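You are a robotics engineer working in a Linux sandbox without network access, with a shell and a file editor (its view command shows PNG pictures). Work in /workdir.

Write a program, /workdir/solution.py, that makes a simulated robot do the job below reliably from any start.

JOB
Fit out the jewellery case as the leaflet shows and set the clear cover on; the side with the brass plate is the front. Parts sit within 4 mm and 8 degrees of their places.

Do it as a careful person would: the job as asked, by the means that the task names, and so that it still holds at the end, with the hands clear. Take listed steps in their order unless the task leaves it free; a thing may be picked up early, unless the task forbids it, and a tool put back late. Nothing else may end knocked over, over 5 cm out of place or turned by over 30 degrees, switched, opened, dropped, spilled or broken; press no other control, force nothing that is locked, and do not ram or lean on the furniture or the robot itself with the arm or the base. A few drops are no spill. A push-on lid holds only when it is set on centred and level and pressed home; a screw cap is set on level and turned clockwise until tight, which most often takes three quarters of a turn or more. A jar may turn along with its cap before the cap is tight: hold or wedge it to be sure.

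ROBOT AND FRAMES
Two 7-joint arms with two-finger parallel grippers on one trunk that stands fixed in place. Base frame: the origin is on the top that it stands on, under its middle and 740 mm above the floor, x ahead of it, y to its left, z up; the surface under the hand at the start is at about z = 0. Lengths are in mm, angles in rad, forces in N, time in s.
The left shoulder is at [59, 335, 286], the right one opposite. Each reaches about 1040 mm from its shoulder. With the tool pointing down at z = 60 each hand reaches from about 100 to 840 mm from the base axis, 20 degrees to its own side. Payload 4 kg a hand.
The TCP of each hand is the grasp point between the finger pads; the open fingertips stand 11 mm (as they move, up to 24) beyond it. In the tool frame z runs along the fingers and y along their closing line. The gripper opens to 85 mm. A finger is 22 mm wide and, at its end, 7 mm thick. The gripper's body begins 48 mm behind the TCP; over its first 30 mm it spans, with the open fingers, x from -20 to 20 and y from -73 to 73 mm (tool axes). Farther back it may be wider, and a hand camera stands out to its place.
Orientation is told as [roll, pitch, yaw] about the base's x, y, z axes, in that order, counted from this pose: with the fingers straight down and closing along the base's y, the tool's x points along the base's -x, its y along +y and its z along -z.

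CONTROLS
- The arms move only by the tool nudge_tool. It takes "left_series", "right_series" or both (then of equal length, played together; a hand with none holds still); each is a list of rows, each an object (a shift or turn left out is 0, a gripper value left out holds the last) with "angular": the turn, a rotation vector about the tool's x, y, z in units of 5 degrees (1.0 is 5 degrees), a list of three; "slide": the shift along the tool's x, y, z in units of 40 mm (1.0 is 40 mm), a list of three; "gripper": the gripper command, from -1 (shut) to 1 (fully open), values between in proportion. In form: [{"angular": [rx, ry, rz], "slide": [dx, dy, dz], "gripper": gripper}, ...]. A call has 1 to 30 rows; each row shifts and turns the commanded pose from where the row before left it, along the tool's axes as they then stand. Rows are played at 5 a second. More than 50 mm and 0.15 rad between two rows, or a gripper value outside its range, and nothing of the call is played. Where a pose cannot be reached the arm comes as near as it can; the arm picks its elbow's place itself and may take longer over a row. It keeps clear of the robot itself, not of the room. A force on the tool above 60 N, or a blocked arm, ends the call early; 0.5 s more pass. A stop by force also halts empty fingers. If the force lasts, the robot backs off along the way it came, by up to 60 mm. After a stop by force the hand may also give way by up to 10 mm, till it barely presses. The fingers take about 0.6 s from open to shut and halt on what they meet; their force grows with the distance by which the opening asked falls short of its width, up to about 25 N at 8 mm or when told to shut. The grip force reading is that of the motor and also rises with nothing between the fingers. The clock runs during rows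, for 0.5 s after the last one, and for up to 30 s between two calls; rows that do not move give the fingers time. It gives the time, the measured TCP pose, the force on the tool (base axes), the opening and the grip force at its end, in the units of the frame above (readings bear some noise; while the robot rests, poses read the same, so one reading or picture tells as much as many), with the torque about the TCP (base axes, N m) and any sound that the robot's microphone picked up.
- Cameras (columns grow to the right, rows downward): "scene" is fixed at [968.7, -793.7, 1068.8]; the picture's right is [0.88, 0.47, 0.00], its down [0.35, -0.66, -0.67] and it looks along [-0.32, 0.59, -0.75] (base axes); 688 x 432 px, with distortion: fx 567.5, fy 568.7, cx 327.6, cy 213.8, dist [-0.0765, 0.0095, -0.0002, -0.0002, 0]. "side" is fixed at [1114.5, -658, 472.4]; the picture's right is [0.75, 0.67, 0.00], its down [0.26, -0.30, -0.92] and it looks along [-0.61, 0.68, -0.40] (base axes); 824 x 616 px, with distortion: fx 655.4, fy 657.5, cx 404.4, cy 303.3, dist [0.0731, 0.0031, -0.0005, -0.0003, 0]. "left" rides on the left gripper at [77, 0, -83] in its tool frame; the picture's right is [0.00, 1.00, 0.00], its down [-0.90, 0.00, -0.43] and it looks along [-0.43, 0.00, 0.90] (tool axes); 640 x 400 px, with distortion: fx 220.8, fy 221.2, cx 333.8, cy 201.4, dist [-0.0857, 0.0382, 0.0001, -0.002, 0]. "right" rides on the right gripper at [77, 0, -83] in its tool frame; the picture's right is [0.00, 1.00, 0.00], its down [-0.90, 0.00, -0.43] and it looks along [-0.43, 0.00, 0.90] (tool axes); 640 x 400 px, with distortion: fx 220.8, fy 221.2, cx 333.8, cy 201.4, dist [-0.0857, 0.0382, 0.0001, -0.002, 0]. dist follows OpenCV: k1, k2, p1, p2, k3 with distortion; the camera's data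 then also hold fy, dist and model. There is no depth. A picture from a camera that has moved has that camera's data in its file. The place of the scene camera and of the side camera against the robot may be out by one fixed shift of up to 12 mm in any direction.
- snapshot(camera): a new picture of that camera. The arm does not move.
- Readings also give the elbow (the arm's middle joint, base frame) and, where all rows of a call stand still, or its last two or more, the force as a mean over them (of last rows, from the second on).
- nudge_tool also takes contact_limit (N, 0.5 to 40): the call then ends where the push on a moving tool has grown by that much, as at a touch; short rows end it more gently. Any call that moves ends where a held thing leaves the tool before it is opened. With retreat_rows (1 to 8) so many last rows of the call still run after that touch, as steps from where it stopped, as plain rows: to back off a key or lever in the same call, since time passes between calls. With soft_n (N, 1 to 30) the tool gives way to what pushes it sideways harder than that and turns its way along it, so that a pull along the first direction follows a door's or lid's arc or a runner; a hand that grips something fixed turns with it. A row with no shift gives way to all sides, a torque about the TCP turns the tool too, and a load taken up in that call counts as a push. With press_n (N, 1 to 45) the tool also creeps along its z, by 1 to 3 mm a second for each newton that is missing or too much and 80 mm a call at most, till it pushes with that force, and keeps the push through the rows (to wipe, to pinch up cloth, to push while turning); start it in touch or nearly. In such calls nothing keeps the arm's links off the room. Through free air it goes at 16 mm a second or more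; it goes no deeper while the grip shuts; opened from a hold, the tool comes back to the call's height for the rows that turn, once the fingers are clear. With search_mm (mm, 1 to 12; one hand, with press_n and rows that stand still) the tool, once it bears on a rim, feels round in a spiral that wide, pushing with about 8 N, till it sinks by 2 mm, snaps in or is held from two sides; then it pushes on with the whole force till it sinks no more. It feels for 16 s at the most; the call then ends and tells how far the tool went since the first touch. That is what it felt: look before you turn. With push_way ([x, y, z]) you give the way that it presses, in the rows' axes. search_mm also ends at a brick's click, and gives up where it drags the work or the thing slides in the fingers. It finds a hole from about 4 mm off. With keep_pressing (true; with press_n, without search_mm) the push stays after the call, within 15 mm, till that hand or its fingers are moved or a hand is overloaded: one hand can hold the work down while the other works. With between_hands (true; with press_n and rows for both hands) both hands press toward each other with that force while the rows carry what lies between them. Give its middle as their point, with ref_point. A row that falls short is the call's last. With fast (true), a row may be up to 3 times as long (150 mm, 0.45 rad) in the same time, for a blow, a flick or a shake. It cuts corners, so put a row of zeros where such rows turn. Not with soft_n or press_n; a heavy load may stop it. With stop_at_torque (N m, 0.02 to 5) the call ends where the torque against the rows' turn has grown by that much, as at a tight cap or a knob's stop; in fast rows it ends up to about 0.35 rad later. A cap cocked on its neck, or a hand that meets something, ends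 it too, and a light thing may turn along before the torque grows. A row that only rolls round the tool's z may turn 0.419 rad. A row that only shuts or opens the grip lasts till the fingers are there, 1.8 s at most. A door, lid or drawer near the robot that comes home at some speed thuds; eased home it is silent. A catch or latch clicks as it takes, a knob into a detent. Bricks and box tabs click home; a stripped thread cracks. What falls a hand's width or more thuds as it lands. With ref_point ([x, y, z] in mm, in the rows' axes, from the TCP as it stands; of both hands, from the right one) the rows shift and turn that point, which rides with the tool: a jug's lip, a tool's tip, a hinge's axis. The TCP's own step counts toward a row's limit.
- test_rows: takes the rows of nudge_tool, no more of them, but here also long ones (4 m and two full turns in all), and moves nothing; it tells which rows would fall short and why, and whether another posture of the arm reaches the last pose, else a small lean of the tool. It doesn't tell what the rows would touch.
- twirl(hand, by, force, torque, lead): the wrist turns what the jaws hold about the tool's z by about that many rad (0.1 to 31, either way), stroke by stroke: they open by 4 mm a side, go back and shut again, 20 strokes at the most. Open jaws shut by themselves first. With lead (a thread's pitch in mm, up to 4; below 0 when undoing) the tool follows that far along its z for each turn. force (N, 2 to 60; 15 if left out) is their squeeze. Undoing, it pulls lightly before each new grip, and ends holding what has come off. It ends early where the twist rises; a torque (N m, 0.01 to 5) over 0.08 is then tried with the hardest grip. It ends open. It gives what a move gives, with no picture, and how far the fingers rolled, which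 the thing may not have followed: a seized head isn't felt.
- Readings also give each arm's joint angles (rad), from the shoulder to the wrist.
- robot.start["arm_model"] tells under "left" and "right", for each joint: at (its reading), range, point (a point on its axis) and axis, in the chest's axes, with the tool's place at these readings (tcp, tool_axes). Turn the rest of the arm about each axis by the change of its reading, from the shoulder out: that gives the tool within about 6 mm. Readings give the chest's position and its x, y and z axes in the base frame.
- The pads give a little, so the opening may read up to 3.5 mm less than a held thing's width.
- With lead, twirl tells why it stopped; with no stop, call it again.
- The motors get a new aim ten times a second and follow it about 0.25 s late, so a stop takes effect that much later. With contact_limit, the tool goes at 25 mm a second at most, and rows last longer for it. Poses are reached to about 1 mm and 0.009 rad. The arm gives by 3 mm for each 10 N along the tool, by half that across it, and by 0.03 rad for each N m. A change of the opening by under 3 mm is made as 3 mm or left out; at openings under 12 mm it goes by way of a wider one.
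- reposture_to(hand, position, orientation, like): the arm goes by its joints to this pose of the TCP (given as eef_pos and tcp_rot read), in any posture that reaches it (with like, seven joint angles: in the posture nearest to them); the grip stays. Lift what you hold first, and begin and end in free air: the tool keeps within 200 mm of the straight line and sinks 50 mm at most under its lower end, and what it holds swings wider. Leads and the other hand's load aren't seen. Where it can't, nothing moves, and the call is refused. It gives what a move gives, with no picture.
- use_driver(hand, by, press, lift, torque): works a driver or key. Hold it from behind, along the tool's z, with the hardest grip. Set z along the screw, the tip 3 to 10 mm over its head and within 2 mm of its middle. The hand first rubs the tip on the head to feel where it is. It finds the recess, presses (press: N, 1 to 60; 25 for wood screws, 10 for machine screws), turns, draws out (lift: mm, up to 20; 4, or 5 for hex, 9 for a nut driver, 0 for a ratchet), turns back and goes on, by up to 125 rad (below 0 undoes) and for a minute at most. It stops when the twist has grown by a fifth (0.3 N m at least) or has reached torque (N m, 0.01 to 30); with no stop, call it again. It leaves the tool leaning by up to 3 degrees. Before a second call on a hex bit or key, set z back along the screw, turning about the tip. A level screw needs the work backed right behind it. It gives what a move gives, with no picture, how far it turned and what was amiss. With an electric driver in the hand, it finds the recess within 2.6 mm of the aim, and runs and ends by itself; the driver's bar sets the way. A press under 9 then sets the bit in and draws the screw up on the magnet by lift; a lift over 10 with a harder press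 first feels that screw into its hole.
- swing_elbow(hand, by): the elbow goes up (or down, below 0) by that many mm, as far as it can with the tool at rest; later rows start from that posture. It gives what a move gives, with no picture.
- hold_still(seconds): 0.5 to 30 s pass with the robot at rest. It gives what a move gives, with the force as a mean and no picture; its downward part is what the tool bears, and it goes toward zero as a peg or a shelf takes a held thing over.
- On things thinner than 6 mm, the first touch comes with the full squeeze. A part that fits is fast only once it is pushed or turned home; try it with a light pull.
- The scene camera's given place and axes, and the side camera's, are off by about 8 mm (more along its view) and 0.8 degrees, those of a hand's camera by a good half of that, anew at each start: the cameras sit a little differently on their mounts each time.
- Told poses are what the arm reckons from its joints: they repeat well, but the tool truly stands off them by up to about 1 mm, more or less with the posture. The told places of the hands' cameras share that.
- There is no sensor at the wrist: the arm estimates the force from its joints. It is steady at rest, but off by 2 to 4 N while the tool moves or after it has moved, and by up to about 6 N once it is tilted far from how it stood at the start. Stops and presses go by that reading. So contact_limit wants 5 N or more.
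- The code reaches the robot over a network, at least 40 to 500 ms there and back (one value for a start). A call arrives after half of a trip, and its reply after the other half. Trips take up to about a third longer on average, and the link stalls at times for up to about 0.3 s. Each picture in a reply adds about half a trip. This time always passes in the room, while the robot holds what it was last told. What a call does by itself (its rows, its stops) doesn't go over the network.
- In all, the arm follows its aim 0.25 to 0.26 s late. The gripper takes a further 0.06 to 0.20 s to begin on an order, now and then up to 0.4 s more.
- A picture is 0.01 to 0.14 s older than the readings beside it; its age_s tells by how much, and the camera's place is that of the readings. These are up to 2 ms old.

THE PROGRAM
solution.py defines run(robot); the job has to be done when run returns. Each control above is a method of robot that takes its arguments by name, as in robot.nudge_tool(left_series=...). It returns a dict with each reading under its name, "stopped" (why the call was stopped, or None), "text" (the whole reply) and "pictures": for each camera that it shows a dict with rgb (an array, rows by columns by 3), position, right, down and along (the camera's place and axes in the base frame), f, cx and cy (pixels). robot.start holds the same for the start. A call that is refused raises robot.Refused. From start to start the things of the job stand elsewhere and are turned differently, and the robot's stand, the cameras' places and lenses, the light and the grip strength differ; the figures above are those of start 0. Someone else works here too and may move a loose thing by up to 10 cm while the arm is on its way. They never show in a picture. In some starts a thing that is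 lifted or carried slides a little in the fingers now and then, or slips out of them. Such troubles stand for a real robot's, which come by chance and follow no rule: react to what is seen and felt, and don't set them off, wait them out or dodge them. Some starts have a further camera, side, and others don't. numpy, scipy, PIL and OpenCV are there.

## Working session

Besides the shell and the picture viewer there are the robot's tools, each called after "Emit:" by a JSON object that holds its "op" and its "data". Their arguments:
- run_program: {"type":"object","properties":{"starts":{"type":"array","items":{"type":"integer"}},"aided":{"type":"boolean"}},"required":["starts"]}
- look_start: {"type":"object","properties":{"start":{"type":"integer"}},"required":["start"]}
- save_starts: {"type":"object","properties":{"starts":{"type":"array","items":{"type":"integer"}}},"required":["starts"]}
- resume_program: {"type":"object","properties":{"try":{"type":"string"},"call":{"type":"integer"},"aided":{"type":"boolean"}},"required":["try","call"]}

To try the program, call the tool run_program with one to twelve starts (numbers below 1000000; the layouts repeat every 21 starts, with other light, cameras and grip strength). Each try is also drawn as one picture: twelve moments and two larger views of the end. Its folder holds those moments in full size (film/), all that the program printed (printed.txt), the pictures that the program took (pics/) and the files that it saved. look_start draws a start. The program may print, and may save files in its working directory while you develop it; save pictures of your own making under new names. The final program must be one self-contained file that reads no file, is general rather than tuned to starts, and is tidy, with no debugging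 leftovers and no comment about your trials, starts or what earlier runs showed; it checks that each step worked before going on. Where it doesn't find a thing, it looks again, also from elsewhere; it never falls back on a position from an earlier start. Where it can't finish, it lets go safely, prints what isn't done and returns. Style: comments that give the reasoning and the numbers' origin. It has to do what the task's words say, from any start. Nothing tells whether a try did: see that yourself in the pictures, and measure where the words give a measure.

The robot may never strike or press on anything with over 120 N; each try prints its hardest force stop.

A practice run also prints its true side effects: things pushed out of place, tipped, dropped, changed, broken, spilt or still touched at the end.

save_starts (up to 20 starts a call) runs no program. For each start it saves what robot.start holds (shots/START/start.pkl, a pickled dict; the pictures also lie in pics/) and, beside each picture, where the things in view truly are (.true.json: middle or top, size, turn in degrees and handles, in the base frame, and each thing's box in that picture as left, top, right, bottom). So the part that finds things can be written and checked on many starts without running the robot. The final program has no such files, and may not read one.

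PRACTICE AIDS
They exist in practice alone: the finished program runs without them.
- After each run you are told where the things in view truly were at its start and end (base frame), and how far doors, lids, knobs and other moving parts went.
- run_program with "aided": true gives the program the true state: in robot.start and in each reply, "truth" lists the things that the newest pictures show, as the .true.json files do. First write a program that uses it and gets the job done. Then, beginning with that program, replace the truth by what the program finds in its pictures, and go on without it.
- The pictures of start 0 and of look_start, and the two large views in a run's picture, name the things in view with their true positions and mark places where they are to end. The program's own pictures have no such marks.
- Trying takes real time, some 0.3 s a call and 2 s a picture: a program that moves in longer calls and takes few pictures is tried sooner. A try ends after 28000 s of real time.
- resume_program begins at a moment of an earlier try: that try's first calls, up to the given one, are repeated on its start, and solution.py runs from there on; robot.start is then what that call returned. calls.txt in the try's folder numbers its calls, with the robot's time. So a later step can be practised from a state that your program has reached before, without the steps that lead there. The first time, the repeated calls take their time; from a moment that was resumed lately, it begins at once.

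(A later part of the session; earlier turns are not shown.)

```bash
cd /workdir; cat dev/p6_grips.py; sed -n 1,330p dev/p7_job.py
```

```text
# -------------------------------------------------------------------------------------- grips

class Grip:
    """A way to hold a shape: the tool's pose in the shape's frame, and the width between the pads."""

    def __init__(self, closing, approach, tips, width, cost=0.0, seats=False, give=4.0):
        self.T = pose(tips - tip_reach(width) * approach, np.stack([np.cross(closing, approach), closing, approach], 1))
        self.width, self.cost = width, cost
        self.seats = seats  # whether the part can be put in the case like this
        self.give = give    # how much less than the width the opening may read

    def holds(self, gap):
        return max(1.5, self.width - self.give) < gap < self.width + 4


@functools.lru_cache(None)
def grips(shape):
    x, y, z = axes = np.eye(3)
    if shape in (LONG, SHORT):
        # By the top half, between two crossings, with one end about under the camera.
        ahead = 25.5 if shape is LONG else -20.0
        by_top = [Grip(s * y, -z, (-s * ahead, 0, -1), 4, seats=True) for s in (-1, 1)]
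        return by_top + [Grip(s * y, -end * x, end * (shape.high[0] - 18) * x, 4) for s in (-1, 1) for end in (-1, 1)]
    if shape in (CONE, COVER):
        tips, width = ((0, 0, 22), 19) if shape is CONE else ((0, 0, 62), 22)
        frames = [(turn(z=k * math.pi / 4) @ turn(x=tilt * DEG), k, tilt) for k in range(8) for tilt in range(-60, 61, 10)]
        return [Grip(T[:3, 0], -T[:3, 2], tips, width, k % 2, abs(tilt) <= 20) for T, k, tilt in frames]
    found = []
    for k, sign, angle, depth in itertools.product(range(3), (-1, 1), np.arange(36) * 10 * DEG, (4, 11.5, 22)):
        approach = turn(*angle * axes[k])[:3, :3] @ axes[k - 1]
        surface = -shape.solids[0].span(np.zeros(3), -approach[None])[1] * approach
        # Seated, only the top 11 mm of a roll or pillow stand over the rim, so only they can be held.
        seats = k == 0 and depth == 11.5 and approach[2] < -0.93
        cost = 0 if seats else k + {22: 0, 11.5: 1, 4: 20}[depth]
        found.append(Grip(sign * axes[k], approach, surface + depth * approach, 2 * shape.high[k],
                          cost, seats, 14 if shape is PILLOW else 4))
    return found


def scoops(thing):
    """Grips across a fallen divider, down to its lowest edge, all along it."""
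    shape, x = thing.shape, np.array([1.0, 0, 0])
    down = unit(-thing.T[2, :3] * (0, 1, 1))
    across, reach = np.cross(x, down), shape.high[0] - 5
    width, depth = 2 * abs(across) @ shape.high, abs(down) @ shape.high
    # Off the middle, so that the other hand has room; the squeeze may turn it to any of its widths.
    return [Grip(sign * across, down, side * place * x + (depth - 0.5) * down, width, place / 25, give=width)
            for place in np.linspace(13, reach, round(reach / 10)) for side in (-1, 1) for sign in (-1, 1)]


def uprighted(T):
    """A divider's pose, rolled about its length till its faces are plumb."""
    return T @ turn(x=-math.atan2(T[2, 1], T[2, 2]))


def flat_on_pads(held):
    """The pose in the tool's frame that a squeeze turns a divider to, when it comes to bear on its faces."""
    held = held @ turn(x=math.atan(held[1, 2] / held[1, 1]))
    return shift(y=-held[1, 3]) @ held


@functools.lru_cache(None)
def hand_shape(gap):
    return Shape("hand", "dark", gripper(gap), spacing=50)


@functools.lru_cache(None)
def hand_points(gap):
    """Points over the gripper, its camera and the wrist, in the tool's frame."""
    solids = [*gripper(gap), box((38, 98), (-25, 25), (-125, -68)), box((-45, 45), (-45, 45), (-350, -170))]
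    return np.vstack([solid.wire for solid in solids])


def way_in(T):
    """The way that the open fingers come down round a part: as plumb as their planes allow."""
    return unit(np.array([0, 0, -1]) + T[2, 1] * T[:3, 1])


def arms_apart(one, A, other, B):
    """Whether two arms at tool poses (arrays of them) keep clear: their links are up to 100 mm thick."""
    return norm(one.bones(A)[..., None, :] - other.bones(B)[..., None, :, :], axis=-1).min(axis=(-2, -1)) > 130


@functools.lru_cache(None)
def viewpoints(distance):
    """Tool poses from which the camera sees the origin from a low slant, clear of its open fingers."""
    poses = []
    for sight in ((-0.6, 0, 1), (-0.35, 0.6, 1), (-0.35, -0.6, 1)):  # in the tool's axes
        aim = turn(*unit(np.cross(sight, (0, 0, 1))) * math.acos(unit(np.array(sight))[2])) @ shift(*-CAMERA)
        poses += [turn(z=around) @ turn(y=(90 + slant) * DEG) @ shift(z=-distance) @ turn(z=spin) @ aim
                  for around, spin in itertools.product(np.arange(24) * 15 * DEG, repeat=2) for slant in (30, 40)]
    return np.array(poses)


@functools.lru_cache(None)
def slants():
    """Tool poses at the origin, slanted so that a second hand has room beside them."""
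    return np.array([pointing_down((0, 0, 0), yaw * DEG) @ turn(*tilt * DEG * axis) for yaw in range(0, 360, 15)
                     for axis in np.eye(3)[:2] for tilt in (-60, -45, -30, 30, 45, 60)])


def strain(arm, T):
    """How awkward tool poses (an array of them) are for an arm; infinite where they are out of reach."""
    wrist, tilt = arm.wrist(T), np.arccos(np.clip(-T[..., 2, 2], -1, 1))
    stretch = np.maximum(norm(wrist, axis=-1), norm(wrist + (0, 0, 50), axis=-1))  # with room to lift
    slope, bend, roll = arm.posture(T)
    # A flatter upper arm grazes the leaflet; the wrist flips round when straight and ends at 2.04 rad.
    possible = (stretch < arm.REACH) & (slope > 0.26) & (bend > 0.5) & (bend < 1.9) & (abs(roll) < 2.2) & (tilt < 66 * DEG)
    return np.where(possible, tilt / (8 * DEG) + (roll / (90 * DEG)) ** 2 + 1.5 * ramp(stretch, 660, arm.REACH), np.inf)


# ------------------------------------------------------------------------------------ the job

HALF_TURN = turn(z=math.pi)  # every part looks the same after it

# A planned move of a part, either to a rest (a pose in the base frame) or to its seat (in the case's).
Move = collections.namedtuple("Move", "arm grip opening rest seat")

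# A held part: its pose in the tool's and in the camera's frame, and where it can be put back.
Load = collections.namedtuple("Load", "shape grip held seen origin")


def way_into_seat(shape, seat, near):
    """The poses by which a part goes into its seat, in the case's frame; near is its end (+-1) in sight."""
    if shape in DIVIDERS:
        # Only 0.6 mm is free at each end. So one end dips in first, well short of its wall, and
        # slides up against it; then the other end has all the room and is lowered.
        corner = shift(near * shape.high[0], 0, -12)
        dipped = corner @ turn(y=near * 9 / (2 * shape.high[0])) @ inv(corner)
        steps = ((-1.6, 3, dipped), (-1.6, -5, dipped), (1.0, -5, dipped), (1.0, -6, np.eye(4)), (0.3, -9, np.eye(4)))
        return [seat @ shift(near * x, 0, RIM - FLOOR + z) @ T for x, z, T in steps]
    if shape is ROLL and seat[1, 3] < -33.5:
        # The first roll of a cell comes down clear of the wall and is pushed to it, to make room.
        return [shift(0, y, z) @ seat for y, z in ((3, RIM - FLOOR + 4), (3, 8), (-1, 8), (-0.3, 5))]
    return [shift(z=RIM - FLOOR + 4) @ seat]


class Job:
    def __init__(self, robot):
        readings = dict(robot.start)
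        self.left, self.right = self.arms = [Arm(robot, side, readings) for side in ("left", "right")]
        self.case = None
        self.back = 230.0   # the x of the leaflet's foot
        self.loose = []     # the parts that are still to go in
        self.seated = []    # (shape, pose in the case's frame) of those that are in
        self.phantoms = []  # look-alikes that a close look has ruled out
        self.setbacks = 0   # troubles since the last part went in

    def things(self, *but):
        """All that is known to be on the bench."""
        inside = [Thing(shape, self.case.T @ T) for shape, T in self.seated]
        return [thing for thing in (self.case, *inside, *self.loose) if thing and thing not in but]

    def partner(self, arm):
        return self.right if arm is self.left else self.left

    # ---- getting about

    def clear(self, T, gap, things, margin=2.5, floor=BOARD + 1.5):
        """Whether the hand can come down to the pose T, at that opening, and touch nothing."""
        points = apply(T, hand_points(round(gap)))
        x, _, z = points.T
        # The leaflet rises at 62 degrees to 265 mm; the baskets beside it are 86 high and 150 deep.
        if (z < np.clip(1.9 * (self.back + 12 - x), floor, 280)).any():
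            return False
        if ((hand_points(round(gap))[:, 2] < -66) & (x < self.back + 150) & (z < 92)).any():
            return False
        points = np.vstack([points[z < 95 - up] - up * way_in(T) for up in (0, 10, 25, 45)])
        for thing in things:
            near = points[norm(points - thing.middle, axis=1) < thing.shape.radius + margin]
            if len(near) and thing.distance(near).min() < margin:
                return False
        return True

    def park(self, arm):
        """Takes an arm up and out to its own side."""
        if norm(arm.tool[:3, 3] - arm.home[:3, 3]) > 10:
            arm.go(arm.at_height(arm.tool, 320), arm.home)

    def travel(self, arm, goal):
        """Goes up, over and down to goal, once the other arm is out of the way."""
        self.park(self.partner(arm))
        points, radius = hand_points(round(arm.gap)), 60
        points = points[points[:, 2] > -130]
        if arm.load:
            corners = apply(arm.load.held, arm.load.shape.corners)
            points, radius = np.vstack([points, corners]), max(radius, norm(corners[:, :2], axis=1).max() + 15)
        hang = max(-(points @ T[2, :3]).min() for T in (arm.tool, goal))
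        start, end = arm.tool[:3, 3] * (1, 1, 0), goal[:3, 3] * (1, 1, 0)
        way, top = unit(end - start), RIM
        for thing in self.things():
            outline = apply(thing.T, thing.shape.points)
            aside = outline * (1, 1, 0) - start
            aside -= np.outer(np.clip(aside @ way, 0, norm(end - start)), way)
            top = outline[norm(aside, axis=1) < radius, 2].max(initial=top)
        height = max(top + 18 + hang, arm.tool[2, 3], goal[2, 3])
        up = arm.at_height(arm.tool, height)
        out = shift(x=max(0, self.back + radius - up[0, 3]) if arm.load else 0) @ up  # to turn clear of the leaflet
        arm.go(up, out, arm.at_height(goal, height), goal)

    def can_join(self, arm, T, other):
        """Whether a parked arm can go to the pose T while its partner stands at the pose other."""
        over = arm.at_height(T, 320)
        way = np.array(arm.path(arm.home, over, 40, 0) + arm.path(over, T, 40, 0))
        return arms_apart(arm, way, self.partner(arm), other).all() and self.clear(T, 85, self.things(), 15, 60)

    def join(self, arm, T):
        """Brings a parked arm, with open fingers, up to its partner."""
        arm.set_gap(85)
        arm.go(arm.at_height(T, 320), T)

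    # ---- finding the case and the parts

    def survey(self):
        """Pictures of the whole bench, from higher than the leaflet; each further time from elsewhere."""
        views, aside = [], (0, 60, -60)[self.setbacks % 3]
        for arm, inner, outer in ((self.right, -40, -310), (self.left, 180, 450)):
            for x, y in ((430, inner), (590, inner), (590, outer), (430, outer)):
                self.travel(arm, arm.within_reach(pointing_down((x, y + aside, 310), math.pi)))
                arm.set_gap(85)
                views.append(arm.look())
        return views

    def circle_case(self, arm):
        """Pictures of the case from above, turned three ways, and from outside its long sides."""
        T = self.case.T
        out = heading(T[:3, 3] - arm.shoulder)
        places = [(twist * DEG, T[:2, 3], z, 0) for twist, z in ((70, 130), (180, 170), (290, 130))]
        for normal in (T[:2, 1], -T[:2, 1]):
            if normal[0] > -0.5:  # the side toward the robot is too close to the leaflet
                twist = np.clip((heading(normal) - out + math.pi) % (2 * math.pi), 70 * DEG, 290 * DEG)
                places.append((twist, T[:2, 3] + (190 - 15 * self.setbacks) * normal, 130, CAMERA[0]))
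        views = []
        for twist, place, z, back in sorted(places, key=lambda entry: entry[0]):
            self.travel(arm, arm.within_reach(pointing_down((*place, z), out + twist) @ shift(x=-back)))
            views.append(arm.look())
        return views

    def brass(self, views, side):
        """How much yellower and lighter the plinth's side is over the plate's 60 mm than beside it.

        It comes to under 0.15 at the back and over 0.45 at the front; None if no view shows it.
        """
        x, z = np.meshgrid(np.arange(-60, 61, 3), (3.5, 5, 6.5))
        face = apply(self.case.T, np.stack([x, 0 * x + 82.5 * side, z], axis=-1))
        results = []
        for view in views:
            way, pixels = apply(inv(self.case.T), view.pose[:3, 3]) - (0, 82 * side, 5), view.project(face)
            if 8 * view.focal[0] * side * way[1] / (way @ way) > 2 and view.free(pixels).mean() > 0.9:
                logs = np.log(view.read(view.rgb, pixels) + 6)
                gold = 2 * logs[..., 1] - logs[..., 2]
                results.append(np.median(gold[abs(x) < 26]) - np.median(gold[abs(x) > 34]))
        return np.median(results) if results else None

    def get_bearings(self):
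        """Finds the case and its front, how the cameras sit on their mounts, and all the parts."""
        for arm in self.arms:
            arm.eye = Eye()
        views = self.survey()
        self.back = leaflet_edge(views)
        places = footprints(views, self.bench, 1, *STANDING[CASE])
        if not places:
            raise Trouble("the case is not to be seen")
        self.case = Thing(CASE, shift(*places[0][:2]) @ turn(z=places[0][2]))
        close = []
        for arm in (self.right, self.left):
            close += self.circle_case(arm)
            own = [view for view in views + close if view.eye is arm.eye]
            self.case.T, support = fit(CASE, own, self.case.T, (0.003, 0.003, 0.5, 50, 50, 0.7),
                                       (20, 14, 10, 6, 4, 2.5, 2, 1.5, 1.5), eye=arm.eye)
            note("calibrated", arm.side, support, arm.eye.fix, self.case.T, true(self.case))  # dev
            if support < 0.68:  # it comes to 0.8 or more if the case has stood still
                raise Trouble("the pictures of the case disagree")
            arm.eye.doubt = 1.5
        gold = [0.3 if value is None else value for value in (self.brass(close, side) for side in (-1, 1))]
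        note("gold", gold, "back", self.back)  # dev
        if abs(gold[0] - gold[1]) < 0.1:
            raise Trouble("the brass plate is not to be seen")
        if gold[1] > gold[0]:
            self.case.T = self.case.T @ HALF_TURN
        self.take_stock(views)

    @property
    def bench(self):
        return self.back, 800, -560, 700

    def take_stock(self, views):
        """Searches the bench for all parts that aren't in the case yet."""
        counts = collections.Counter(shape for shape, _ in STEPS[len(self.seated):])
        self.loose = []
        for shape in sorted(counts, key=lambda shape: shape is not COVER):  # its glints could pass for dividers
            self.loose += search(shape, views, self.bench, counts[shape], self.things() + self.phantoms)
        for thing in self.loose: note("found", thing.shape.name, thing.T, true(thing))  # dev

    def fit_case(self, views, T, reaches, others=()):
        """Fits the case, with what is in it, from the pose T on; gives its pose and least support."""
        shape = case_with(min(len(self.seated), 4))
        others = [*others, *(Thing(other, T @ seat) for other, seat in self.seated[4:])]
        T, _ = fit(shape, views, laid_flat(CASE, T, 0), UPRIGHT, reaches, others=others)
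        return T, least_support(shape, views, T, others)

    def track_case(self, views, others=()):
        """Measures the case anew, as it slides when pushed; False if it isn't about where it was."""
        for reaches in ((8, 5, 3, 2, 1.5), (20, 14, 10, 6, 4, 2.5, 2, 1.5)):
            T, support = self.fit_case(views, self.case.T, reaches, others)
            note("  case", support, inv(self.case.T) @ T, true(Thing(CASE, T)))  # dev
            if support > 0.55:  # it comes to over 0.65 in its place and under 0.5 beside it
                self.case.T = T
                return True
        show(views, [(CASE, T)])  # dev
        return False

    def find_case(self, views, others=()):
        """Finds the case anew, as someone may have moved it; its front is where it turned least."""
        guesses = [self.case.T]
        for x, y, yaw, _ in footprints(views, self.bench, 2, *STANDING[CASE]):
            guesses += [shift(x, y) @ turn(z=yaw + k * math.pi / 2) for k in range(4)
                        if math.cos(yaw + k * math.pi / 2 - heading(self.case.T[:, 0])) > 0]
        fits = [self.fit_case(nearest_views(views, T[:3, 3], 2), T, (14, 10, 6, 4, 2.5, 2, 1.5), others) for T in guesses]
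        T, support = max(fits, key=lambda result: result[1])
        note("  find case", [s for _, s in fits], inv(self.case.T) @ T, true(Thing(CASE, T)))  # dev
        if support < 0.4:
            raise Trouble("the case is not to be seen")
        self.case.T = T

    def close_views(self, arm, thing, T):
        """Pictures of a thing from either side and from over it, the hand turned as in the pose T."""
        top = apply(thing.T, thing.shape.corners)[:, 2].max()
        over = pointing_down((*T[:2, 3], top + 55), heading(T[:3, 1]) - math.pi / 2)
        goals = sorted((over @ shift(-45, y) for y in (-115, 115)), key=lambda T: norm((T - arm.tool)[:3, 3]))
        views = []
        for goal in (over, *goals) if norm(arm.tool[:2, 3] - T[:2, 3]) < 20 else (*goals, over):
            while not self.clear(arm.within_reach(goal), 85, self.things(), 12):
                goal = shift(4, 0, 10) @ goal
            self.travel(arm, arm.within_reach(goal))
            arm.set_gap(85)
            views.append(arm.look())
        return views

    def facing(self, thing):
        """The nearer arm, and a pose over a thing with the fingers across its x and the camera outward."""
        arm = min(self.arms, key=lambda arm: norm(arm.shoulder - thing.middle))
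        along = thing.T[:3, 0] * np.sign(thing.T[:2, 0] @ (arm.shoulder - thing.middle)[:2])
        return arm, pointing_down(thing.middle, heading(along))

    def inspect(self, thing, arm, T):
        """Measures a loose part from close by, the hand turned as in the pose T."""
        shape, views, others = thing.shape, self.close_views(arm, thing, T), self.things(thing)
        T, merit = refit(shape, views, thing.T, others, (12, 8, 6, 4, 2.5, 2, 1.5))
        note("inspect", shape.name, T, merit, "was", thing.T, true(Thing(shape, T)))  # dev
        if merit < SURE:
            upright = fit_upright(shape, views, *thing.middle[:2], heading(T[:, 0]), others)
            T, merit = fit_about(shape, views, *max((T, merit), upright, key=lambda result: result[1]), others)
            note("  again", T, merit, true(Thing(shape, T)))  # dev
        show(views, [(shape, T)], others)  # dev
        if merit < FOUND:
            self.phantoms = [thing, *self.phantoms][:2]
            raise Trouble(f"the {shape.name} is not where it was")
        thing.T = T

    # ---- planning

    def free_spots(self, thing):
        """Places where a board is seen to be bare, with room for a part, the roomiest first."""
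        arm = min(self.arms, key=lambda arm: norm(arm.shoulder - thing.middle))
        over = pointing_down((*(thing.T[:2, 3] + self.case.T[:2, 3]) / 2, 230), math.pi)
        views = []
        for y in (-70, 70):
            self.travel(arm, arm.within_reach(shift(y=y) @ over))
            views.append(arm.look())
        x, y, board = map_from_above(views, "board", (BOARD,), self.bench)
        cells = np.stack([x, y, 0 * x + BOARD + 14], axis=-1)
        for other in self.things(thing):  # the board shows through the cover
            board[other.distance(cells.reshape(-1, 3)).reshape(x.shape) < 5] = 0
        room = CELL * cv2.distanceTransform((board > 0.7).astype(np.uint8), cv2.DIST_L2, 5)
        spots = []
        while len(spots) < 12 and room.max() > norm(thing.shape.high[:2]) + 4:
            spots.append(cells.reshape(-1, 3)[room.argmax(), :2])
            room[np.hypot(x - spots[-1][0], y - spots[-1][1]) < 35] = 0
        note("spots", spots)  # dev
        return spots

    def plan(self, thing, seat, spots=()):
        """The cost of the easiest way from where a part lies to its seat, and the first move of it.

        The way may lead over rests on the spots, to change hands or to stand the part up. It is
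        the shortest path through poses and grips; only the grips on that path are tested for room.
        """
        shape, things, seats = thing.shape, self.things(thing), (seat, seat @ HALF_TURN)
        start, slack = thing.T, 0
        if shape in DIVIDERS:  # the squeeze rights one that leans a little
            if abs(start[2, 1]) > 0.6 or start[2, 2] < 0:
                return math.inf, None
            start, slack = uprighted(start), 24 * abs(start[2, 1])
        attitudes = [np.eye(4)]
        if shape in (ROLL, PILLOW):
            attitudes += [turn(*sign * math.pi / 2 * axis) for sign in (-1, 1) for axis in np.eye(3)[:2]]
        rests = [resting(shape, attitude, *spot, yaw, BOARD)
                 for spot in spots for attitude in attitudes for yaw in np.arange(12) * 30 * DEG]
        poses = np.array([start, *rests, *(self.case.T @ T for T in seats)])
        holds = list(itertools.product(self.arms, grips(shape)))
        tools = poses[:, None] @ np.array([grip.T for grip in grips(shape)])
        cost = np.hstack([np.where(abs(tools[..., 2, 1]) < 0.35, strain(arm, tools), np.inf) for arm in self.arms])
        cost += [grip.cost / 2 for _, grip in holds]
        cost[1:-2] += np.repeat(0.2 * np.arange(len(spots)), 12 * len(attitudes))[:, None]
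        cost[-2:, [not grip.seats for _, grip in holds]] = np.inf

        @functools.lru_cache(None)
        def opening(at, hold):
            grip = holds[hold][1]
            return next((grip.width + slack + spare for spare, margin in ([(18, 6)] if at else [(18, 2.5), (9, 2.5), (6, 1)])
                         if self.clear(poses[at] @ grip.T, grip.width + slack + spare, things, margin)), None)

        while True:
            lying = np.r_[np.full(len(rests) + 1, np.inf), 0, 0]  # the cost from each pose on
            for _ in range(3):
                held = (cost + lying[:, None]).min(axis=0)        # and from each grip on
                lying[:-2] = 10 + (cost[:-2] + held).min(axis=1)
            if lying[0] == np.inf:
                return math.inf, None
            path, at = [], 0
            while at <= len(rests) and len(path) < 6:
                hold = np.argmin(cost[at] + held)
                path.append((at, hold))
                at = np.argmin(cost[:, hold] + lying)
                path.append((at, hold))
            cramped = [step for step in path if step[0] <= len(rests) and not opening(*step)]
            if not cramped:
                to, hold = path[1]
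                note("  plan", lying[0], [(holds[h][0].side, poses[a], poses[a] @ holds[h][1].T) for a, h in path] if rests else "")  # dev
                goal = (rests[to - 1], None) if to <= len(rests) else (None, seats[to - len(rests) - 1])
                return lying[0], Move(*holds[hold], opening(0, hold), *goal)
            cost[cramped[0]] = np.inf

    def plan_hand_over(self, giver, shape, held, seat, relay=True):
        """The easiest way to pass a divider, held at that pose in the tool's frame, to the other hand.

        Gives its cost, the giver's pose for it, and the taker's move. A taker that can't reach the
        seat only relays the divider: it holds an end, till the giver has taken it by the top.
```

```bash
cd /workdir; sed -n 330,680p dev/p7_job.py
```

```text
        seat only relays the divider: it holds an end, till the giver has taken it by the top.
        """
        taker, hand, options = self.partner(giver), Thing(hand_shape(24), inv(held)), []
        poses = np.array([shift(self.back + x, y) for x in (130, 200) for y in (-80, 0, 80, 160)])
        poses = (poses[:, None] @ slants()).reshape(-1, 4, 4)
        poses[:, 2, 3] = 130 - (poses[:, 2, :3] @ apply(held, shape.corners).T).min(axis=1)  # just over the cover
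        for grip in grips(shape):
            if hand.distance(apply(grip.T, hand_points(26))).min() < 4 or not (grip.seats or relay):
                continue
            if grip.seats:
                onward, end = min(((strain(taker, self.case.T @ T @ grip.T), T) for T in (seat, seat @ HALF_TURN)),
                                  key=lambda option: option[0])
            else:
                onward, end = 20 + self.plan_hand_over(taker, shape, inv(grip.T), seat, False)[0], None
            costs = onward + strain(giver, poses) + strain(taker, poses @ held @ grip.T)
            options += [(costs[k], poses[k], Move(taker, grip, 26, None, end)) for k in np.flatnonzero(costs < np.inf)]
        for cost, T, move in sorted(options, key=lambda option: option[0]):
            there = T @ held @ move.grip.T
            if (arms_apart(giver, T, taker, there) and self.clear(T, 24, self.things(), 15, 60)
                    and self.can_join(taker, there @ shift(z=-70), T)):
                return cost, T, move
        return math.inf, None, None

    # ---- handling

    def take(self, arm, shape, grip, T, origin):
        """Notes that a hand holds a part that is at the pose T; its camera measures how it sits there."""
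        view = arm.look()
        axes = view.tool[:3, :3]
        centred = shift(*axes[:, 1] * (axes[:, 1] @ (view.tool - T @ grip.T)[:3, 3])) @ T
        T, support = fit(shape, [view], centred, (0.001, 0.001, 0.03, 1, 2, 0.02), (4, 2.5, 2, 1.5), axes, self.things())
        note("  in hand", support, "moved", inv(centred) @ T, true(Thing(shape, T)))  # dev
        show([view], [(shape, T)], self.things())  # dev
        arm.load = Load(shape, grip, inv(view.tool) @ T, inv(view.pose) @ T, T if origin is None else origin)

    def squeeze(self, arm, shape, grip):
        gap = arm.set_gap(0)
        note("gripped", shape.name, gap, arm.read("grasp_force"), arm.tool, arm.read("ft_force"))  # dev
        if not grip.holds(gap):
            raise Trouble(f"the fingers did not close on the {shape.name}")

    def pick(self, thing, move):
        """Grips a part, and measures how it sits in the fingers while it still stands."""
        arm, shape = move.arm, thing.shape
        start = uprighted(thing.T) if shape in DIVIDERS else thing.T
        T = start @ move.grip.T
        self.travel(arm, shift(*-40 * way_in(T)) @ T)
        arm.set_gap(move.opening)
        arm.go(T, step=5, contact_limit=12)
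        self.squeeze(arm, shape, move.grip)
        self.loose.remove(thing)
        self.take(arm, shape, move.grip, start, None)

    def scoop(self, thing, seat):
        """Grips a fallen divider across its width; gives the arm that holds it, or None if it is hemmed in."""
        shape, things, options = thing.shape, self.things(thing), []
        for arm, grip in itertools.product(self.arms, scoops(thing)):
            T = thing.T @ grip.T
            spare = next((spare for spare in (12, 8, 5) if self.clear(T, grip.width + spare, things, 0.7, -5)), None)
            if spare and strain(arm, T) < math.inf:
                options.append((strain(arm, T) + grip.cost + 15 / spare, arm, grip, grip.width + spare))
        tried = []
        for _, arm, grip, opening in sorted(options, key=lambda option: option[0]):
            T = thing.T @ grip.T
            if any(abs(grip.T[0, 3] - place) < 18 for place in tried):
                continue
            if self.plan_hand_over(arm, shape, inv(grip.T), seat)[0] == math.inf:
                continue
            tried.append(grip.T[0, 3])
            self.travel(arm, T @ shift(z=-45))
            arm.set_gap(opening)
            arm.go(T @ shift(z=-14), step=8, contact_limit=10)
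            # The rack's posts and a board's edge may be in a finger's way: feel how deep the tips get.
            arm.move(T @ shift(z=3), step=1.5, contact_limit=6)
            short = -(inv(T) @ arm.tool)[2, 3]
            note("  scoop", arm.side, grip.T[0, 3], grip.width, opening, "short by", short, arm.read("ft_force"))  # dev
            if short < 1.5:
                self.squeeze(arm, shape, grip)
                self.loose.remove(thing)
                view = arm.look()
                show([view], [(shape, thing.T)], self.things())  # dev
                arm.load = Load(shape, grip, inv(view.tool) @ thing.T, inv(view.pose) @ thing.T, thing.T)
                return arm
            arm.go(T @ shift(z=-45), step=15)
        return None

    def hand_over(self, giver, seat, relay=True):
        """Has the other hand take a scooped divider by its faces; gives that hand's move."""
        shape, held, origin = giver.load.shape, giver.load.held, giver.load.origin
        for attempt in range(3):
            _, T, move = self.plan_hand_over(giver, shape, held, seat, relay)
            if not move:
                break
            taker = move.arm
            note("  hand over", giver.side, T, T @ held @ move.grip.T)  # dev
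            self.travel(giver, T)
            self.join(taker, T @ held @ move.grip.T @ shift(z=-70))
            views, expected = [giver.look(), taker.look()], giver.tool @ held
            hand = Thing(hand_shape(round(giver.gap)), giver.tool)
            if giver.gap > 8:
                fits = [fit(shape, views, expected @ turn(x=roll * DEG), FREE, (10, 7, 4, 2.5, 2, 2), others=[hand])
                        for roll in (0, -20, 20, -45, 45)]
            else:  # held by its faces, it shows both cameras only its edge, which gives no depth
                part = giver.tool @ flat_on_pads(held)
                fits = [fit(shape, views[1:], part, (0.001, 0.001, 0.05, 0.02, 5, 0.02), (10, 7, 4, 2.5, 2), part[:3, :3], [hand])]
            part, support = max(fits, key=lambda result: result[1])
            note("  passing", [s for _, s in fits], inv(expected) @ part, true(Thing(shape, part)))  # dev
            show(views, [(shape, part)], [hand])  # dev
            if support < FOUND:
                break
            held, there = inv(giver.tool) @ part, part @ move.grip.T
            giver.load = giver.load._replace(held=held)
            if norm(rotvec(inv(taker.tool) @ there)) < 15 * DEG:
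                taker.set_gap(move.opening)
                taker.go(there @ shift(z=-30), there, step=5, contact_limit=10)
                self.squeeze(taker, shape, move.grip)
                taker.load = Load(shape, move.grip, inv(taker.tool) @ part, None, resting(
                    shape, np.eye(4), *origin[:2, 3], heading(origin[:, 0]), BOARD))
                giver.load = None
                giver.set_gap(giver.gap + 20)
                giver.go(giver.tool @ shift(z=-70), step=15)
                self.take(taker, shape, move.grip, part, taker.load.origin)
                return move
        raise Trouble(f"the {shape.name} could not be passed to the other hand")

    def drag(self, thing):
        """Presses on a part that leaves the fingers no room, and draws it toward where there is more."""
        skin, things = apply(thing.T, thing.shape.skin[0]), self.things(thing)

        def room(way):
            gaps = [min(other.distance(skin + share * way + (0, 0, 2)).min() for other in things) for share in (0.2, 0.5, 1)]
            return min(gaps[2], 25) + 5 * min(*gaps, 0) - max(0, self.back + 40 - (skin + way)[:, 0].min())

        ways = [apply(turn(z=heading(thing.T[:, 0]) + k * math.pi / 4), (50, 0, 0)) for k in range(8)]
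        way = sorted(ways, key=room, reverse=True)[self.setbacks // 2 % 3]
        # Ahead of its middle, so that it trails straight.
        ahead = thing.middle + 0.4 * unit(way) * ((skin - thing.middle) @ unit(way)).max()
        near = skin[np.argsort(norm((skin - ahead)[:, :2], axis=1))[:20]]
        spot = (*near[:, :2].mean(axis=0), near[:, 2].max() + tip_reach(0))
        options = [(strain(arm, T), arm, T) for arm in self.arms for k in range(8)
                   for T in [pointing_down(spot, heading(thing.T[:, 0]) + k * math.pi / 4)]
                   if all(self.clear(shift(*share * way) @ T, 0, things, 1, 0) for share in (0, 0.5, 1))]
        cost, arm, T = min(options, key=lambda option: option[0], default=(math.inf, None, None))
        note("  drag", thing.shape.name, way, cost, T)  # dev
        if cost < math.inf:
            self.travel(arm, shift(z=30) @ T)
            arm.set_gap(1)
            arm.move(shift(z=-8) @ T, step=3, contact_limit=6)
            arm.move(shift(*way) @ arm.tool, step=4, press_n=7)
            arm.go(shift(z=50) @ arm.tool, step=20)

    def let_go(self, arm):
        """Opens the fingers a little and draws them up off the part."""
        width, arm.load = arm.load.grip.width, None
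        arm.set_gap(width + 10)
        arm.go(arm.within_reach(shift(*-35 * way_in(arm.tool)) @ arm.tool), step=15)

    def set_down(self, arm, rest):
        """Puts the held part down at a pose in the base frame."""
        load = arm.load
        T = rest @ inv(load.held)
        self.travel(arm, shift(z=35) @ T)
        arm.move(shift(z=-10) @ T, step=3, contact_limit=7)
        self.loose.append(Thing(load.shape, arm.tool @ load.held))
        self.let_go(arm)

    def post_watch(self, holder):
        """Brings the other hand's camera to the side of the held part; False if there is no way."""
        watcher, shape = self.partner(holder), holder.load.shape
        middle = apply(holder.tool @ holder.load.held, shape.middle)
        poses = shift(*middle) @ viewpoints(150 + shape.radius)
        square = abs(unit((poses @ (*CAMERA, 1))[:, :3] - middle) @ holder.tool[:3, 1])
        cost = np.where(square > 0.4, strain(watcher, poses) - 12 * square, np.inf)
        cost[~arms_apart(watcher, poses, holder, holder.tool)] = np.inf
        for k in np.argsort(cost)[:np.isfinite(cost).sum()]:
            if self.can_join(watcher, poses[k], holder.tool):
                note("  watch", poses[k], square[k], cost[k])  # dev
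                self.join(watcher, poses[k])
                return True
        note("  NO watch")  # dev
        return False

    def watch(self, holder):
        """Measures from the side whether the held part has slid between the pads, which its own camera can't tell."""
        load, view, tool = holder.load, self.partner(holder).look(), holder.tool
        expected, hand = tool @ load.held, Thing(hand_shape(round(holder.gap)), tool)
        pads = tool @ shift(z=tip_reach(load.grip.width) - 6)
        fits = [fit(load.shape, [view], pads @ turn(y=angle * DEG) @ inv(pads) @ expected, (0.002, 0.3, 0.004, 20, 0.2, 20),
                    (9, 6, 4, 2.5, 2, 1.5), tool[:3, :3], [hand]) for angle in (0, -10, 10, -22, 22)]
        T, support = max(fits, key=lambda result: result[1] + 0.08 * (result is fits[0]))
        slid = inv(pads) @ T @ inv(expected) @ pads
        note("  watched", load.shape.name, [s for _, s in fits], slid, true(Thing(load.shape, T)))  # dev
        show([view], [(load.shape, T)], [hand])  # dev
        if support > FOUND and (abs(rotvec(slid)[1]) > 2.5 * DEG or norm(slid[:3, 3]) > 4):
            note("  SLID")  # dev
            change = inv(expected) @ T
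            holder.load = load._replace(held=load.held @ change, seen=load.seen @ change)

    def line_up(self, arm, seat, rise):
        """Brings the held part over its seat, by pictures that show both; gives its pose in the tool's frame."""
        shape, watched = arm.load.shape, None
        for attempt in range(6):
            if watched is None:
                self.travel(arm, self.case.T @ shift(z=rise + 20) @ seat @ inv(arm.load.held))
                watched = self.post_watch(arm)
            if watched:
                self.watch(arm)
            view, load = arm.look(), arm.load
            part = Thing(shape, view.pose @ load.seen)
            if not self.track_case([view], [part]):
                self.travel(arm, arm.at_height(arm.tool, arm.tool[2, 3] + 110))
                view, watched = arm.look(), None
                self.find_case([view], [Thing(shape, view.pose @ load.seen)])
                continue
            T, support = fit(shape, [view], part.T, (0.001, 0.001, 0.02, 2, 2, 0.02), (5, 3, 2, 1.5), view.tool[:3, :3])
            note("  held", support, inv(part.T) @ T, true(Thing(shape, T)))  # dev
            show([view], [(shape, T), (CASE, self.case.T)], [part, *self.things(self.case)])  # dev
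            held = inv(view.tool) @ (part.T if shape is COVER else T)
            goal = self.case.T @ shift(z=rise) @ seat
            note("  miss", inv(goal) @ view.tool @ held)  # dev
            if apart(shape, view.tool @ held, goal) < 3:
                return held
            if strain(arm, goal @ inv(held)) == math.inf and lean(inv(load.grip.T) @ inv(held)) > 10 * DEG:
                break
            if norm((goal @ inv(held) - arm.tool)[:2, 3]) > 25:
                watched = None
            else:
                arm.go(goal @ inv(held))
        raise Trouble(f"the {shape.name} could not be brought over its place")

    def insert(self, arm, seat):
        """Puts the held part into its seat, a pose in the case's frame, and lets go."""
        shape = arm.load.shape
        top = max([RIM] + [apply(T, other.corners)[:, 2].max() for other, T in self.seated if shape is not ROLL])
        for attempt in range(3):
            held = self.line_up(arm, seat, top + 8 - apply(seat, shape.corners)[:, 2].min())
            poses, over = [*way_into_seat(shape, seat, np.sign(held[0, 0])), shift(z=-7) @ seat], arm.tool
            arm.move(*(self.case.T @ T @ inv(held) for T in poses), step=2, contact_limit=8)
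            home = (self.case.T @ seat @ inv(held))[2, 3] + 4
            note("  inserted, short by", arm.tool[2, 3] - home + 4, arm.read("ft_force"), arm.gap)  # dev
            # Where it bears on the other half of a joint, or once again on a rim, feel for the way in.
            if home < arm.tool[2, 3] < home + (10 if shape in DIVIDERS else 30 * bool(attempt)):
                arm.play([{}] * 5, press_n=9, search_mm=2 if shape in DIVIDERS else 4, push_way=(-arm.tool[2, :3]).tolist())
                arm.move(shift(z=2) @ arm.tool)  # 9 N bend the arm by nearly 3 mm
                note("  searched, short by", arm.tool[2, 3] - home + 4, arm.read("ft_force"), [l for l in arm.readings["text"].splitlines() if "touch" in l])  # dev
            if arm.tool[2, 3] < home:
                return self.let_go(arm)
            show([arm.look()], [(shape, self.case.T @ seat), (CASE, self.case.T)], [])  # dev
            arm.go(arm.at_height(arm.tool, over[2, 3]), step=8)
        raise Trouble(f"the {shape.name} did not go in")

    def check(self, arm, shape, seat, T):
        """Looks whether a part sits in its seat, the hand turned as in the pose T, and notes it."""
        thing = Thing(shape, self.case.T @ seat)
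        views = self.close_views(arm, thing, T)
        good = self.track_case(views, [thing]) and sits(shape, views, self.case.T @ seat, self.things())
        show(views, [(shape, self.case.T @ seat), (CASE, self.case.T)], self.things(self.case))  # dev
        if good:
            self.seated.append((shape, seat))
            self.phantoms, self.setbacks = [], 0
        return good

    def advance(self, shape, seat):
        """Makes one move toward getting a part of that shape into its seat."""
        plans = [(*self.plan(thing, seat), thing) for thing in self.loose if thing.shape is shape]
        if not plans:
            raise Trouble(f"no {shape.name} is to be seen")
        # One that has come to lie in the case is in the others' way.
        _, move, thing = min(plans, key=lambda plan: (self.case.distance(plan[2].middle * (1, 1, 0)) > 0, plan[0]))
        self.inspect(thing, *((move.arm, thing.T @ move.grip.T) if move else self.facing(thing)))
        _, move = self.plan(thing, seat)
        if not move and shape not in DIVIDERS:
            _, move = self.plan(thing, seat, self.free_spots(thing))
        if move:
            self.pick(thing, move)
        else:
            giver = self.scoop(thing, seat) if shape in DIVIDERS else None
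            if not giver:
                self.drag(thing)
                raise Trouble(f"there was no room to grip the {shape.name}")
            move = self.hand_over(giver, seat)
            if move.seat is None:
                move = self.hand_over(move.arm, seat, relay=False)
        if move.seat is None:
            self.set_down(move.arm, move.rest)
        else:
            self.insert(move.arm, move.seat)
            if not self.check(move.arm, shape, move.seat, move.arm.tool):
                raise Trouble(f"the {shape.name} does not sit in its place")

    def free_hands(self):
        """Puts back what a hand still holds."""
        for arm in sorted(self.arms, key=lambda arm: arm.load is not None):
            if arm.asked == 0:
                arm.play([{}] * 4)  # fingers that lost a part take a moment to shut
                if arm.load and arm.load.grip.holds(arm.gap):
                    self.set_down(arm, arm.load.origin)
                else:
                    arm.load = None
                    arm.set_gap(min(arm.gap + 10, 85))

    def recover(self):
        """Frees the hands and finds everything anew; the part at hand may have dropped into its seat."""
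        self.free_hands()
        views = self.survey()
        self.find_case(views)
        shape, seat = STEPS[len(self.seated)]
        there = Thing(shape, self.case.T @ seat)
        if shape is COVER or topside(shape, nearest_views(views, there.middle, 2), there.T) > 0.2:
            arm, T = self.facing(there)
            self.check(arm, shape, seat, T)
        self.take_stock(views)

    def withdraw(self):
        """Leaves the hands empty and clear of the work."""
        for attempt in range(3):
            try:
                self.free_hands()
                for arm in self.arms:
                    self.park(arm)
                return
            except Trouble as trouble:
                print(trouble)


def run(robot):
    job = Job(robot)
    step = job.get_bearings
    if restore(job): step = None  # dev
    while len(job.seated) < len(STEPS) and job.setbacks < 8:
        try:
            if step:
                step()
            else:
                checkpoint(job)  # dev
                job.advance(*STEPS[len(job.seated)])
            step = None
        except Trouble as trouble:
            note("TROUBLE", trouble)  # dev
            print(trouble)
            job.setbacks += 1
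            step = step or job.recover
    job.withdraw()
    missing = [shape.name for shape, _ in STEPS[len(job.seated):]]
    print(f"Not in place: {', '.join(missing)}." if missing else "The case is fitted out and covered.")
```

```bash
cd /workdir; cat dev/devhooks.py; cat dev/build.py; cat dev/extra.py
```

```text
# ---- dev hooks
import time, pickle, os, traceback
_log=[None];_n=[0];_t0=time.time();_calls=[0];_pics=[]
def _fmt(a):
    if isinstance(a,np.ndarray) and a.shape==(4,4): return '<%.1f %.1f %.1f|%.1f %.1f %.1f>'%(*a[:3,3],*Rotation.from_matrix(a[:3,:3]).as_euler('xyz',degrees=True))
    if isinstance(a,np.ndarray): return str(a.round(1))
    if isinstance(a,(float,np.floating)): return '%.2f'%a
    if isinstance(a,(list,tuple)): return '['+' '.join(map(_fmt,a))+']'
    return str(a)
def note(*a):
    if _log[0] is None: _log[0]=open('log.txt','w')
    _log[0].write('%d %ds '%(_calls[0],time.time()-_t0)+' '.join(map(_fmt,a))+'\n');_log[0].flush()
def show(views,items,others=()):
    for v in views:
        z=2;im=cv2.resize((255*(v.rgb/255)**.8)[:,:,::-1].astype(np.uint8),None,fx=z,fy=z,interpolation=cv2.INTER_CUBIC)
        for sh,T in items:
            P,n,off,st=find_edges(v,sh,T,2,[o for o in others if o.shape is not sh or norm(o.T-T)>3]);q=v.project(apply(T,sh.points[P]))
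            for a,o,s in zip(q,off,st): cv2.circle(im,tuple(((a+.5)*z).astype(int).tolist()),1,(0,255,0) if s>5 and abs(o)<1 else (0,0,255),-1)
        _n[0]+=1;cv2.imwrite('s%03d.jpg'%_n[0],im);note('    pic s%03d view %d'%(_n[0],getattr(v,'number',-1)))
_look=Arm.look
def _look2(self):
    v=_look(self);v.number=len(_pics)
    _pics.append(dict(rgb=v.rgb.astype(np.uint8),position=v.told[:3,3],right=v.told[:3,0],down=v.told[:3,1],along=v.told[:3,2],f=v.focal[0],fy=v.focal[1],cx=v.centre[0],cy=v.centre[1],dist=v.dist,tool=v.tool,gap=v.gap,hand=self.side,tag='',fix=self.eye.fix.copy(),truth=_truth[0]));return v
Arm.look=_look2
_run=run;_truth=[None];_state=None
_NAMES={'cover':'case cover','case':'jewellery case'}
def true(th):
    tt=[t for t in (_truth[0] or []) if t['name']==_NAMES.get(th.shape.name,th.shape.name)]
    if not tt: return ''
    m=th.middle;t=min(tt,key=lambda t:norm(m-t['centre']))
    return 'ERR(%.0f %.0f %.0f|%.0f tilt %.0f/%s)'%(*(m-t['centre']),(heading(th.T[:,0])/DEG-t['yaw']+90)%180-90,lean(th.T)/DEG,t.get('tilt'))
_SH={s.name:s for s,_ in STEPS};_ck={}
def checkpoint(job):
    note('====',len(job.seated),STEPS[len(job.seated)][0].name if len(job.seated)<len(STEPS) else '')
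    _ck[_calls[0]]=dict(case=job.case.T,back=job.back,loose=[(t.shape.name,t.T) for t in job.loose],seated=[(s.name,T) for s,T in job.seated],
        arms=[(a.eye.fix,a.eye.table,a.asked) for a in job.arms],start=_start[0])
    pickle.dump(_ck,open('ck.pkl','wb'))
def restore(job):
    if not _state: return False
    job.case=Thing(CASE,_state['case']);job.back=_state['back'];job.loose=[Thing(_SH[n],T) for n,T in _state['loose']];job.seated=[(_SH[n],T) for n,T in _state['seated']]
    for a,(f,t,k) in zip(job.arms,_state['arms']): a.eye.fix,a.eye.table,a.asked,a.eye.doubt=f,t,k,1.5
    return True
_start=[None]
def run(robot):
    _start[0]=_state['start'] if _state else {k:v for k,v in robot.start.items() if k in('arm_model','chest position')}
    if _state: _calls[0]=_state['call']
    class Rec:
        start={**_start[0],**robot.start};Refused=robot.Refused
        def __getattr__(s,name):
            def f(**k):
                _calls[0]+=1;r=getattr(robot,name)(**k)
                if 'truth' in r and name=='snapshot': _truth[0]=r['truth']
                return r
            return f
    try: _run(Rec())
    except Exception as e:
        note(traceback.format_exc());print('CRASH',repr(e))
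    finally:
        note('end');pickle.dump(dict(pics=_pics,truth=robot.start.get('truth')),open('data.pkl','wb'))
import glob,sys,pickle,base64
s=''.join(open(f).read() for f in sorted(glob.glob('/workdir/dev/p[0-9]_*.py')))
if 'final' in sys.argv:
    L=s.splitlines(True);out=[]
    for i,l in enumerate(L):
        if l.rstrip().endswith('# dev'): continue
        out.append(l)
    s=''.join(out)
else:
    s+=open('/workdir/dev/devhooks.py').read()
    if 'resume' in sys.argv:
        run,call=sys.argv[2],int(sys.argv[3]);ck=pickle.load(open(f'/workdir/runs/{run}/ck.pkl','rb'));print(list(ck));st=dict(ck[call],call=call)
        s+='import base64\n_state=pickle.loads(base64.b64decode(%r))\n'%base64.b64encode(pickle.dumps(st)).decode()
    if 'extra' in sys.argv: s+=open('/workdir/dev/extra.py').read()
compile(s,'solution.py','exec');open('/workdir/solution.py','w').write(s);print(len(s.splitlines()),'lines')

# ---- scenario: drop a divider on purpose once, then go on as usual
import random
_line_up=Job.line_up;_rng=[None];_todo=[]
def _line_up2(self,arm,seat,rise):
    if _rng[0] is None:
        _rng[0]=rng=random.Random(int(1000*abs(_start_x[0])));_todo.extend(_PLAN(rng))
    rng=_rng[0]
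    if _todo and _todo[0][0]<=len(self.seated):
        _,lo,hi=_todo.pop(0);a=arm.tool;b=self.case.T@shift(z=rise+20)@seat@inv(arm.load.held)
        ps=[a]+arm.path(a,b,10,0);f=rng.uniform(lo,hi);g=ps[int(f*(len(ps)-1))].copy();g[2,3]=b[2,3]
        self.travel(arm,g);d=inv(arm.tool)[:3,:3]@unit((b-a)[:3,3]*(1,1,0))*rng.choice((.4,.8))
        arm.load=None;arm.play([{'slide':d.tolist(),'gripper':1.0},{'slide':d.tolist()},{},{},{}]);arm.asked=85
        note('DROP',f);raise Trouble('dropped on purpose')
    return _line_up(self,arm,seat,rise)
Job.line_up=_line_up2
_start_x=[0];_run0=_run
def _run(robot):
    _start_x[0]=robot.start['left_eef_pos'][0];_run0(robot)
def _PLAN(rng): return [(0,0.05,0.7),(2,0.05,0.9)]
_ALL=STEPS[:];STEPS_LIMIT=4
_adv=Job.advance
def _adv2(self,shape,seat):
    if len(self.seated)>=STEPS_LIMIT: self.setbacks=99;return
    _adv(self,shape,seat)
Job.advance=_adv2
```

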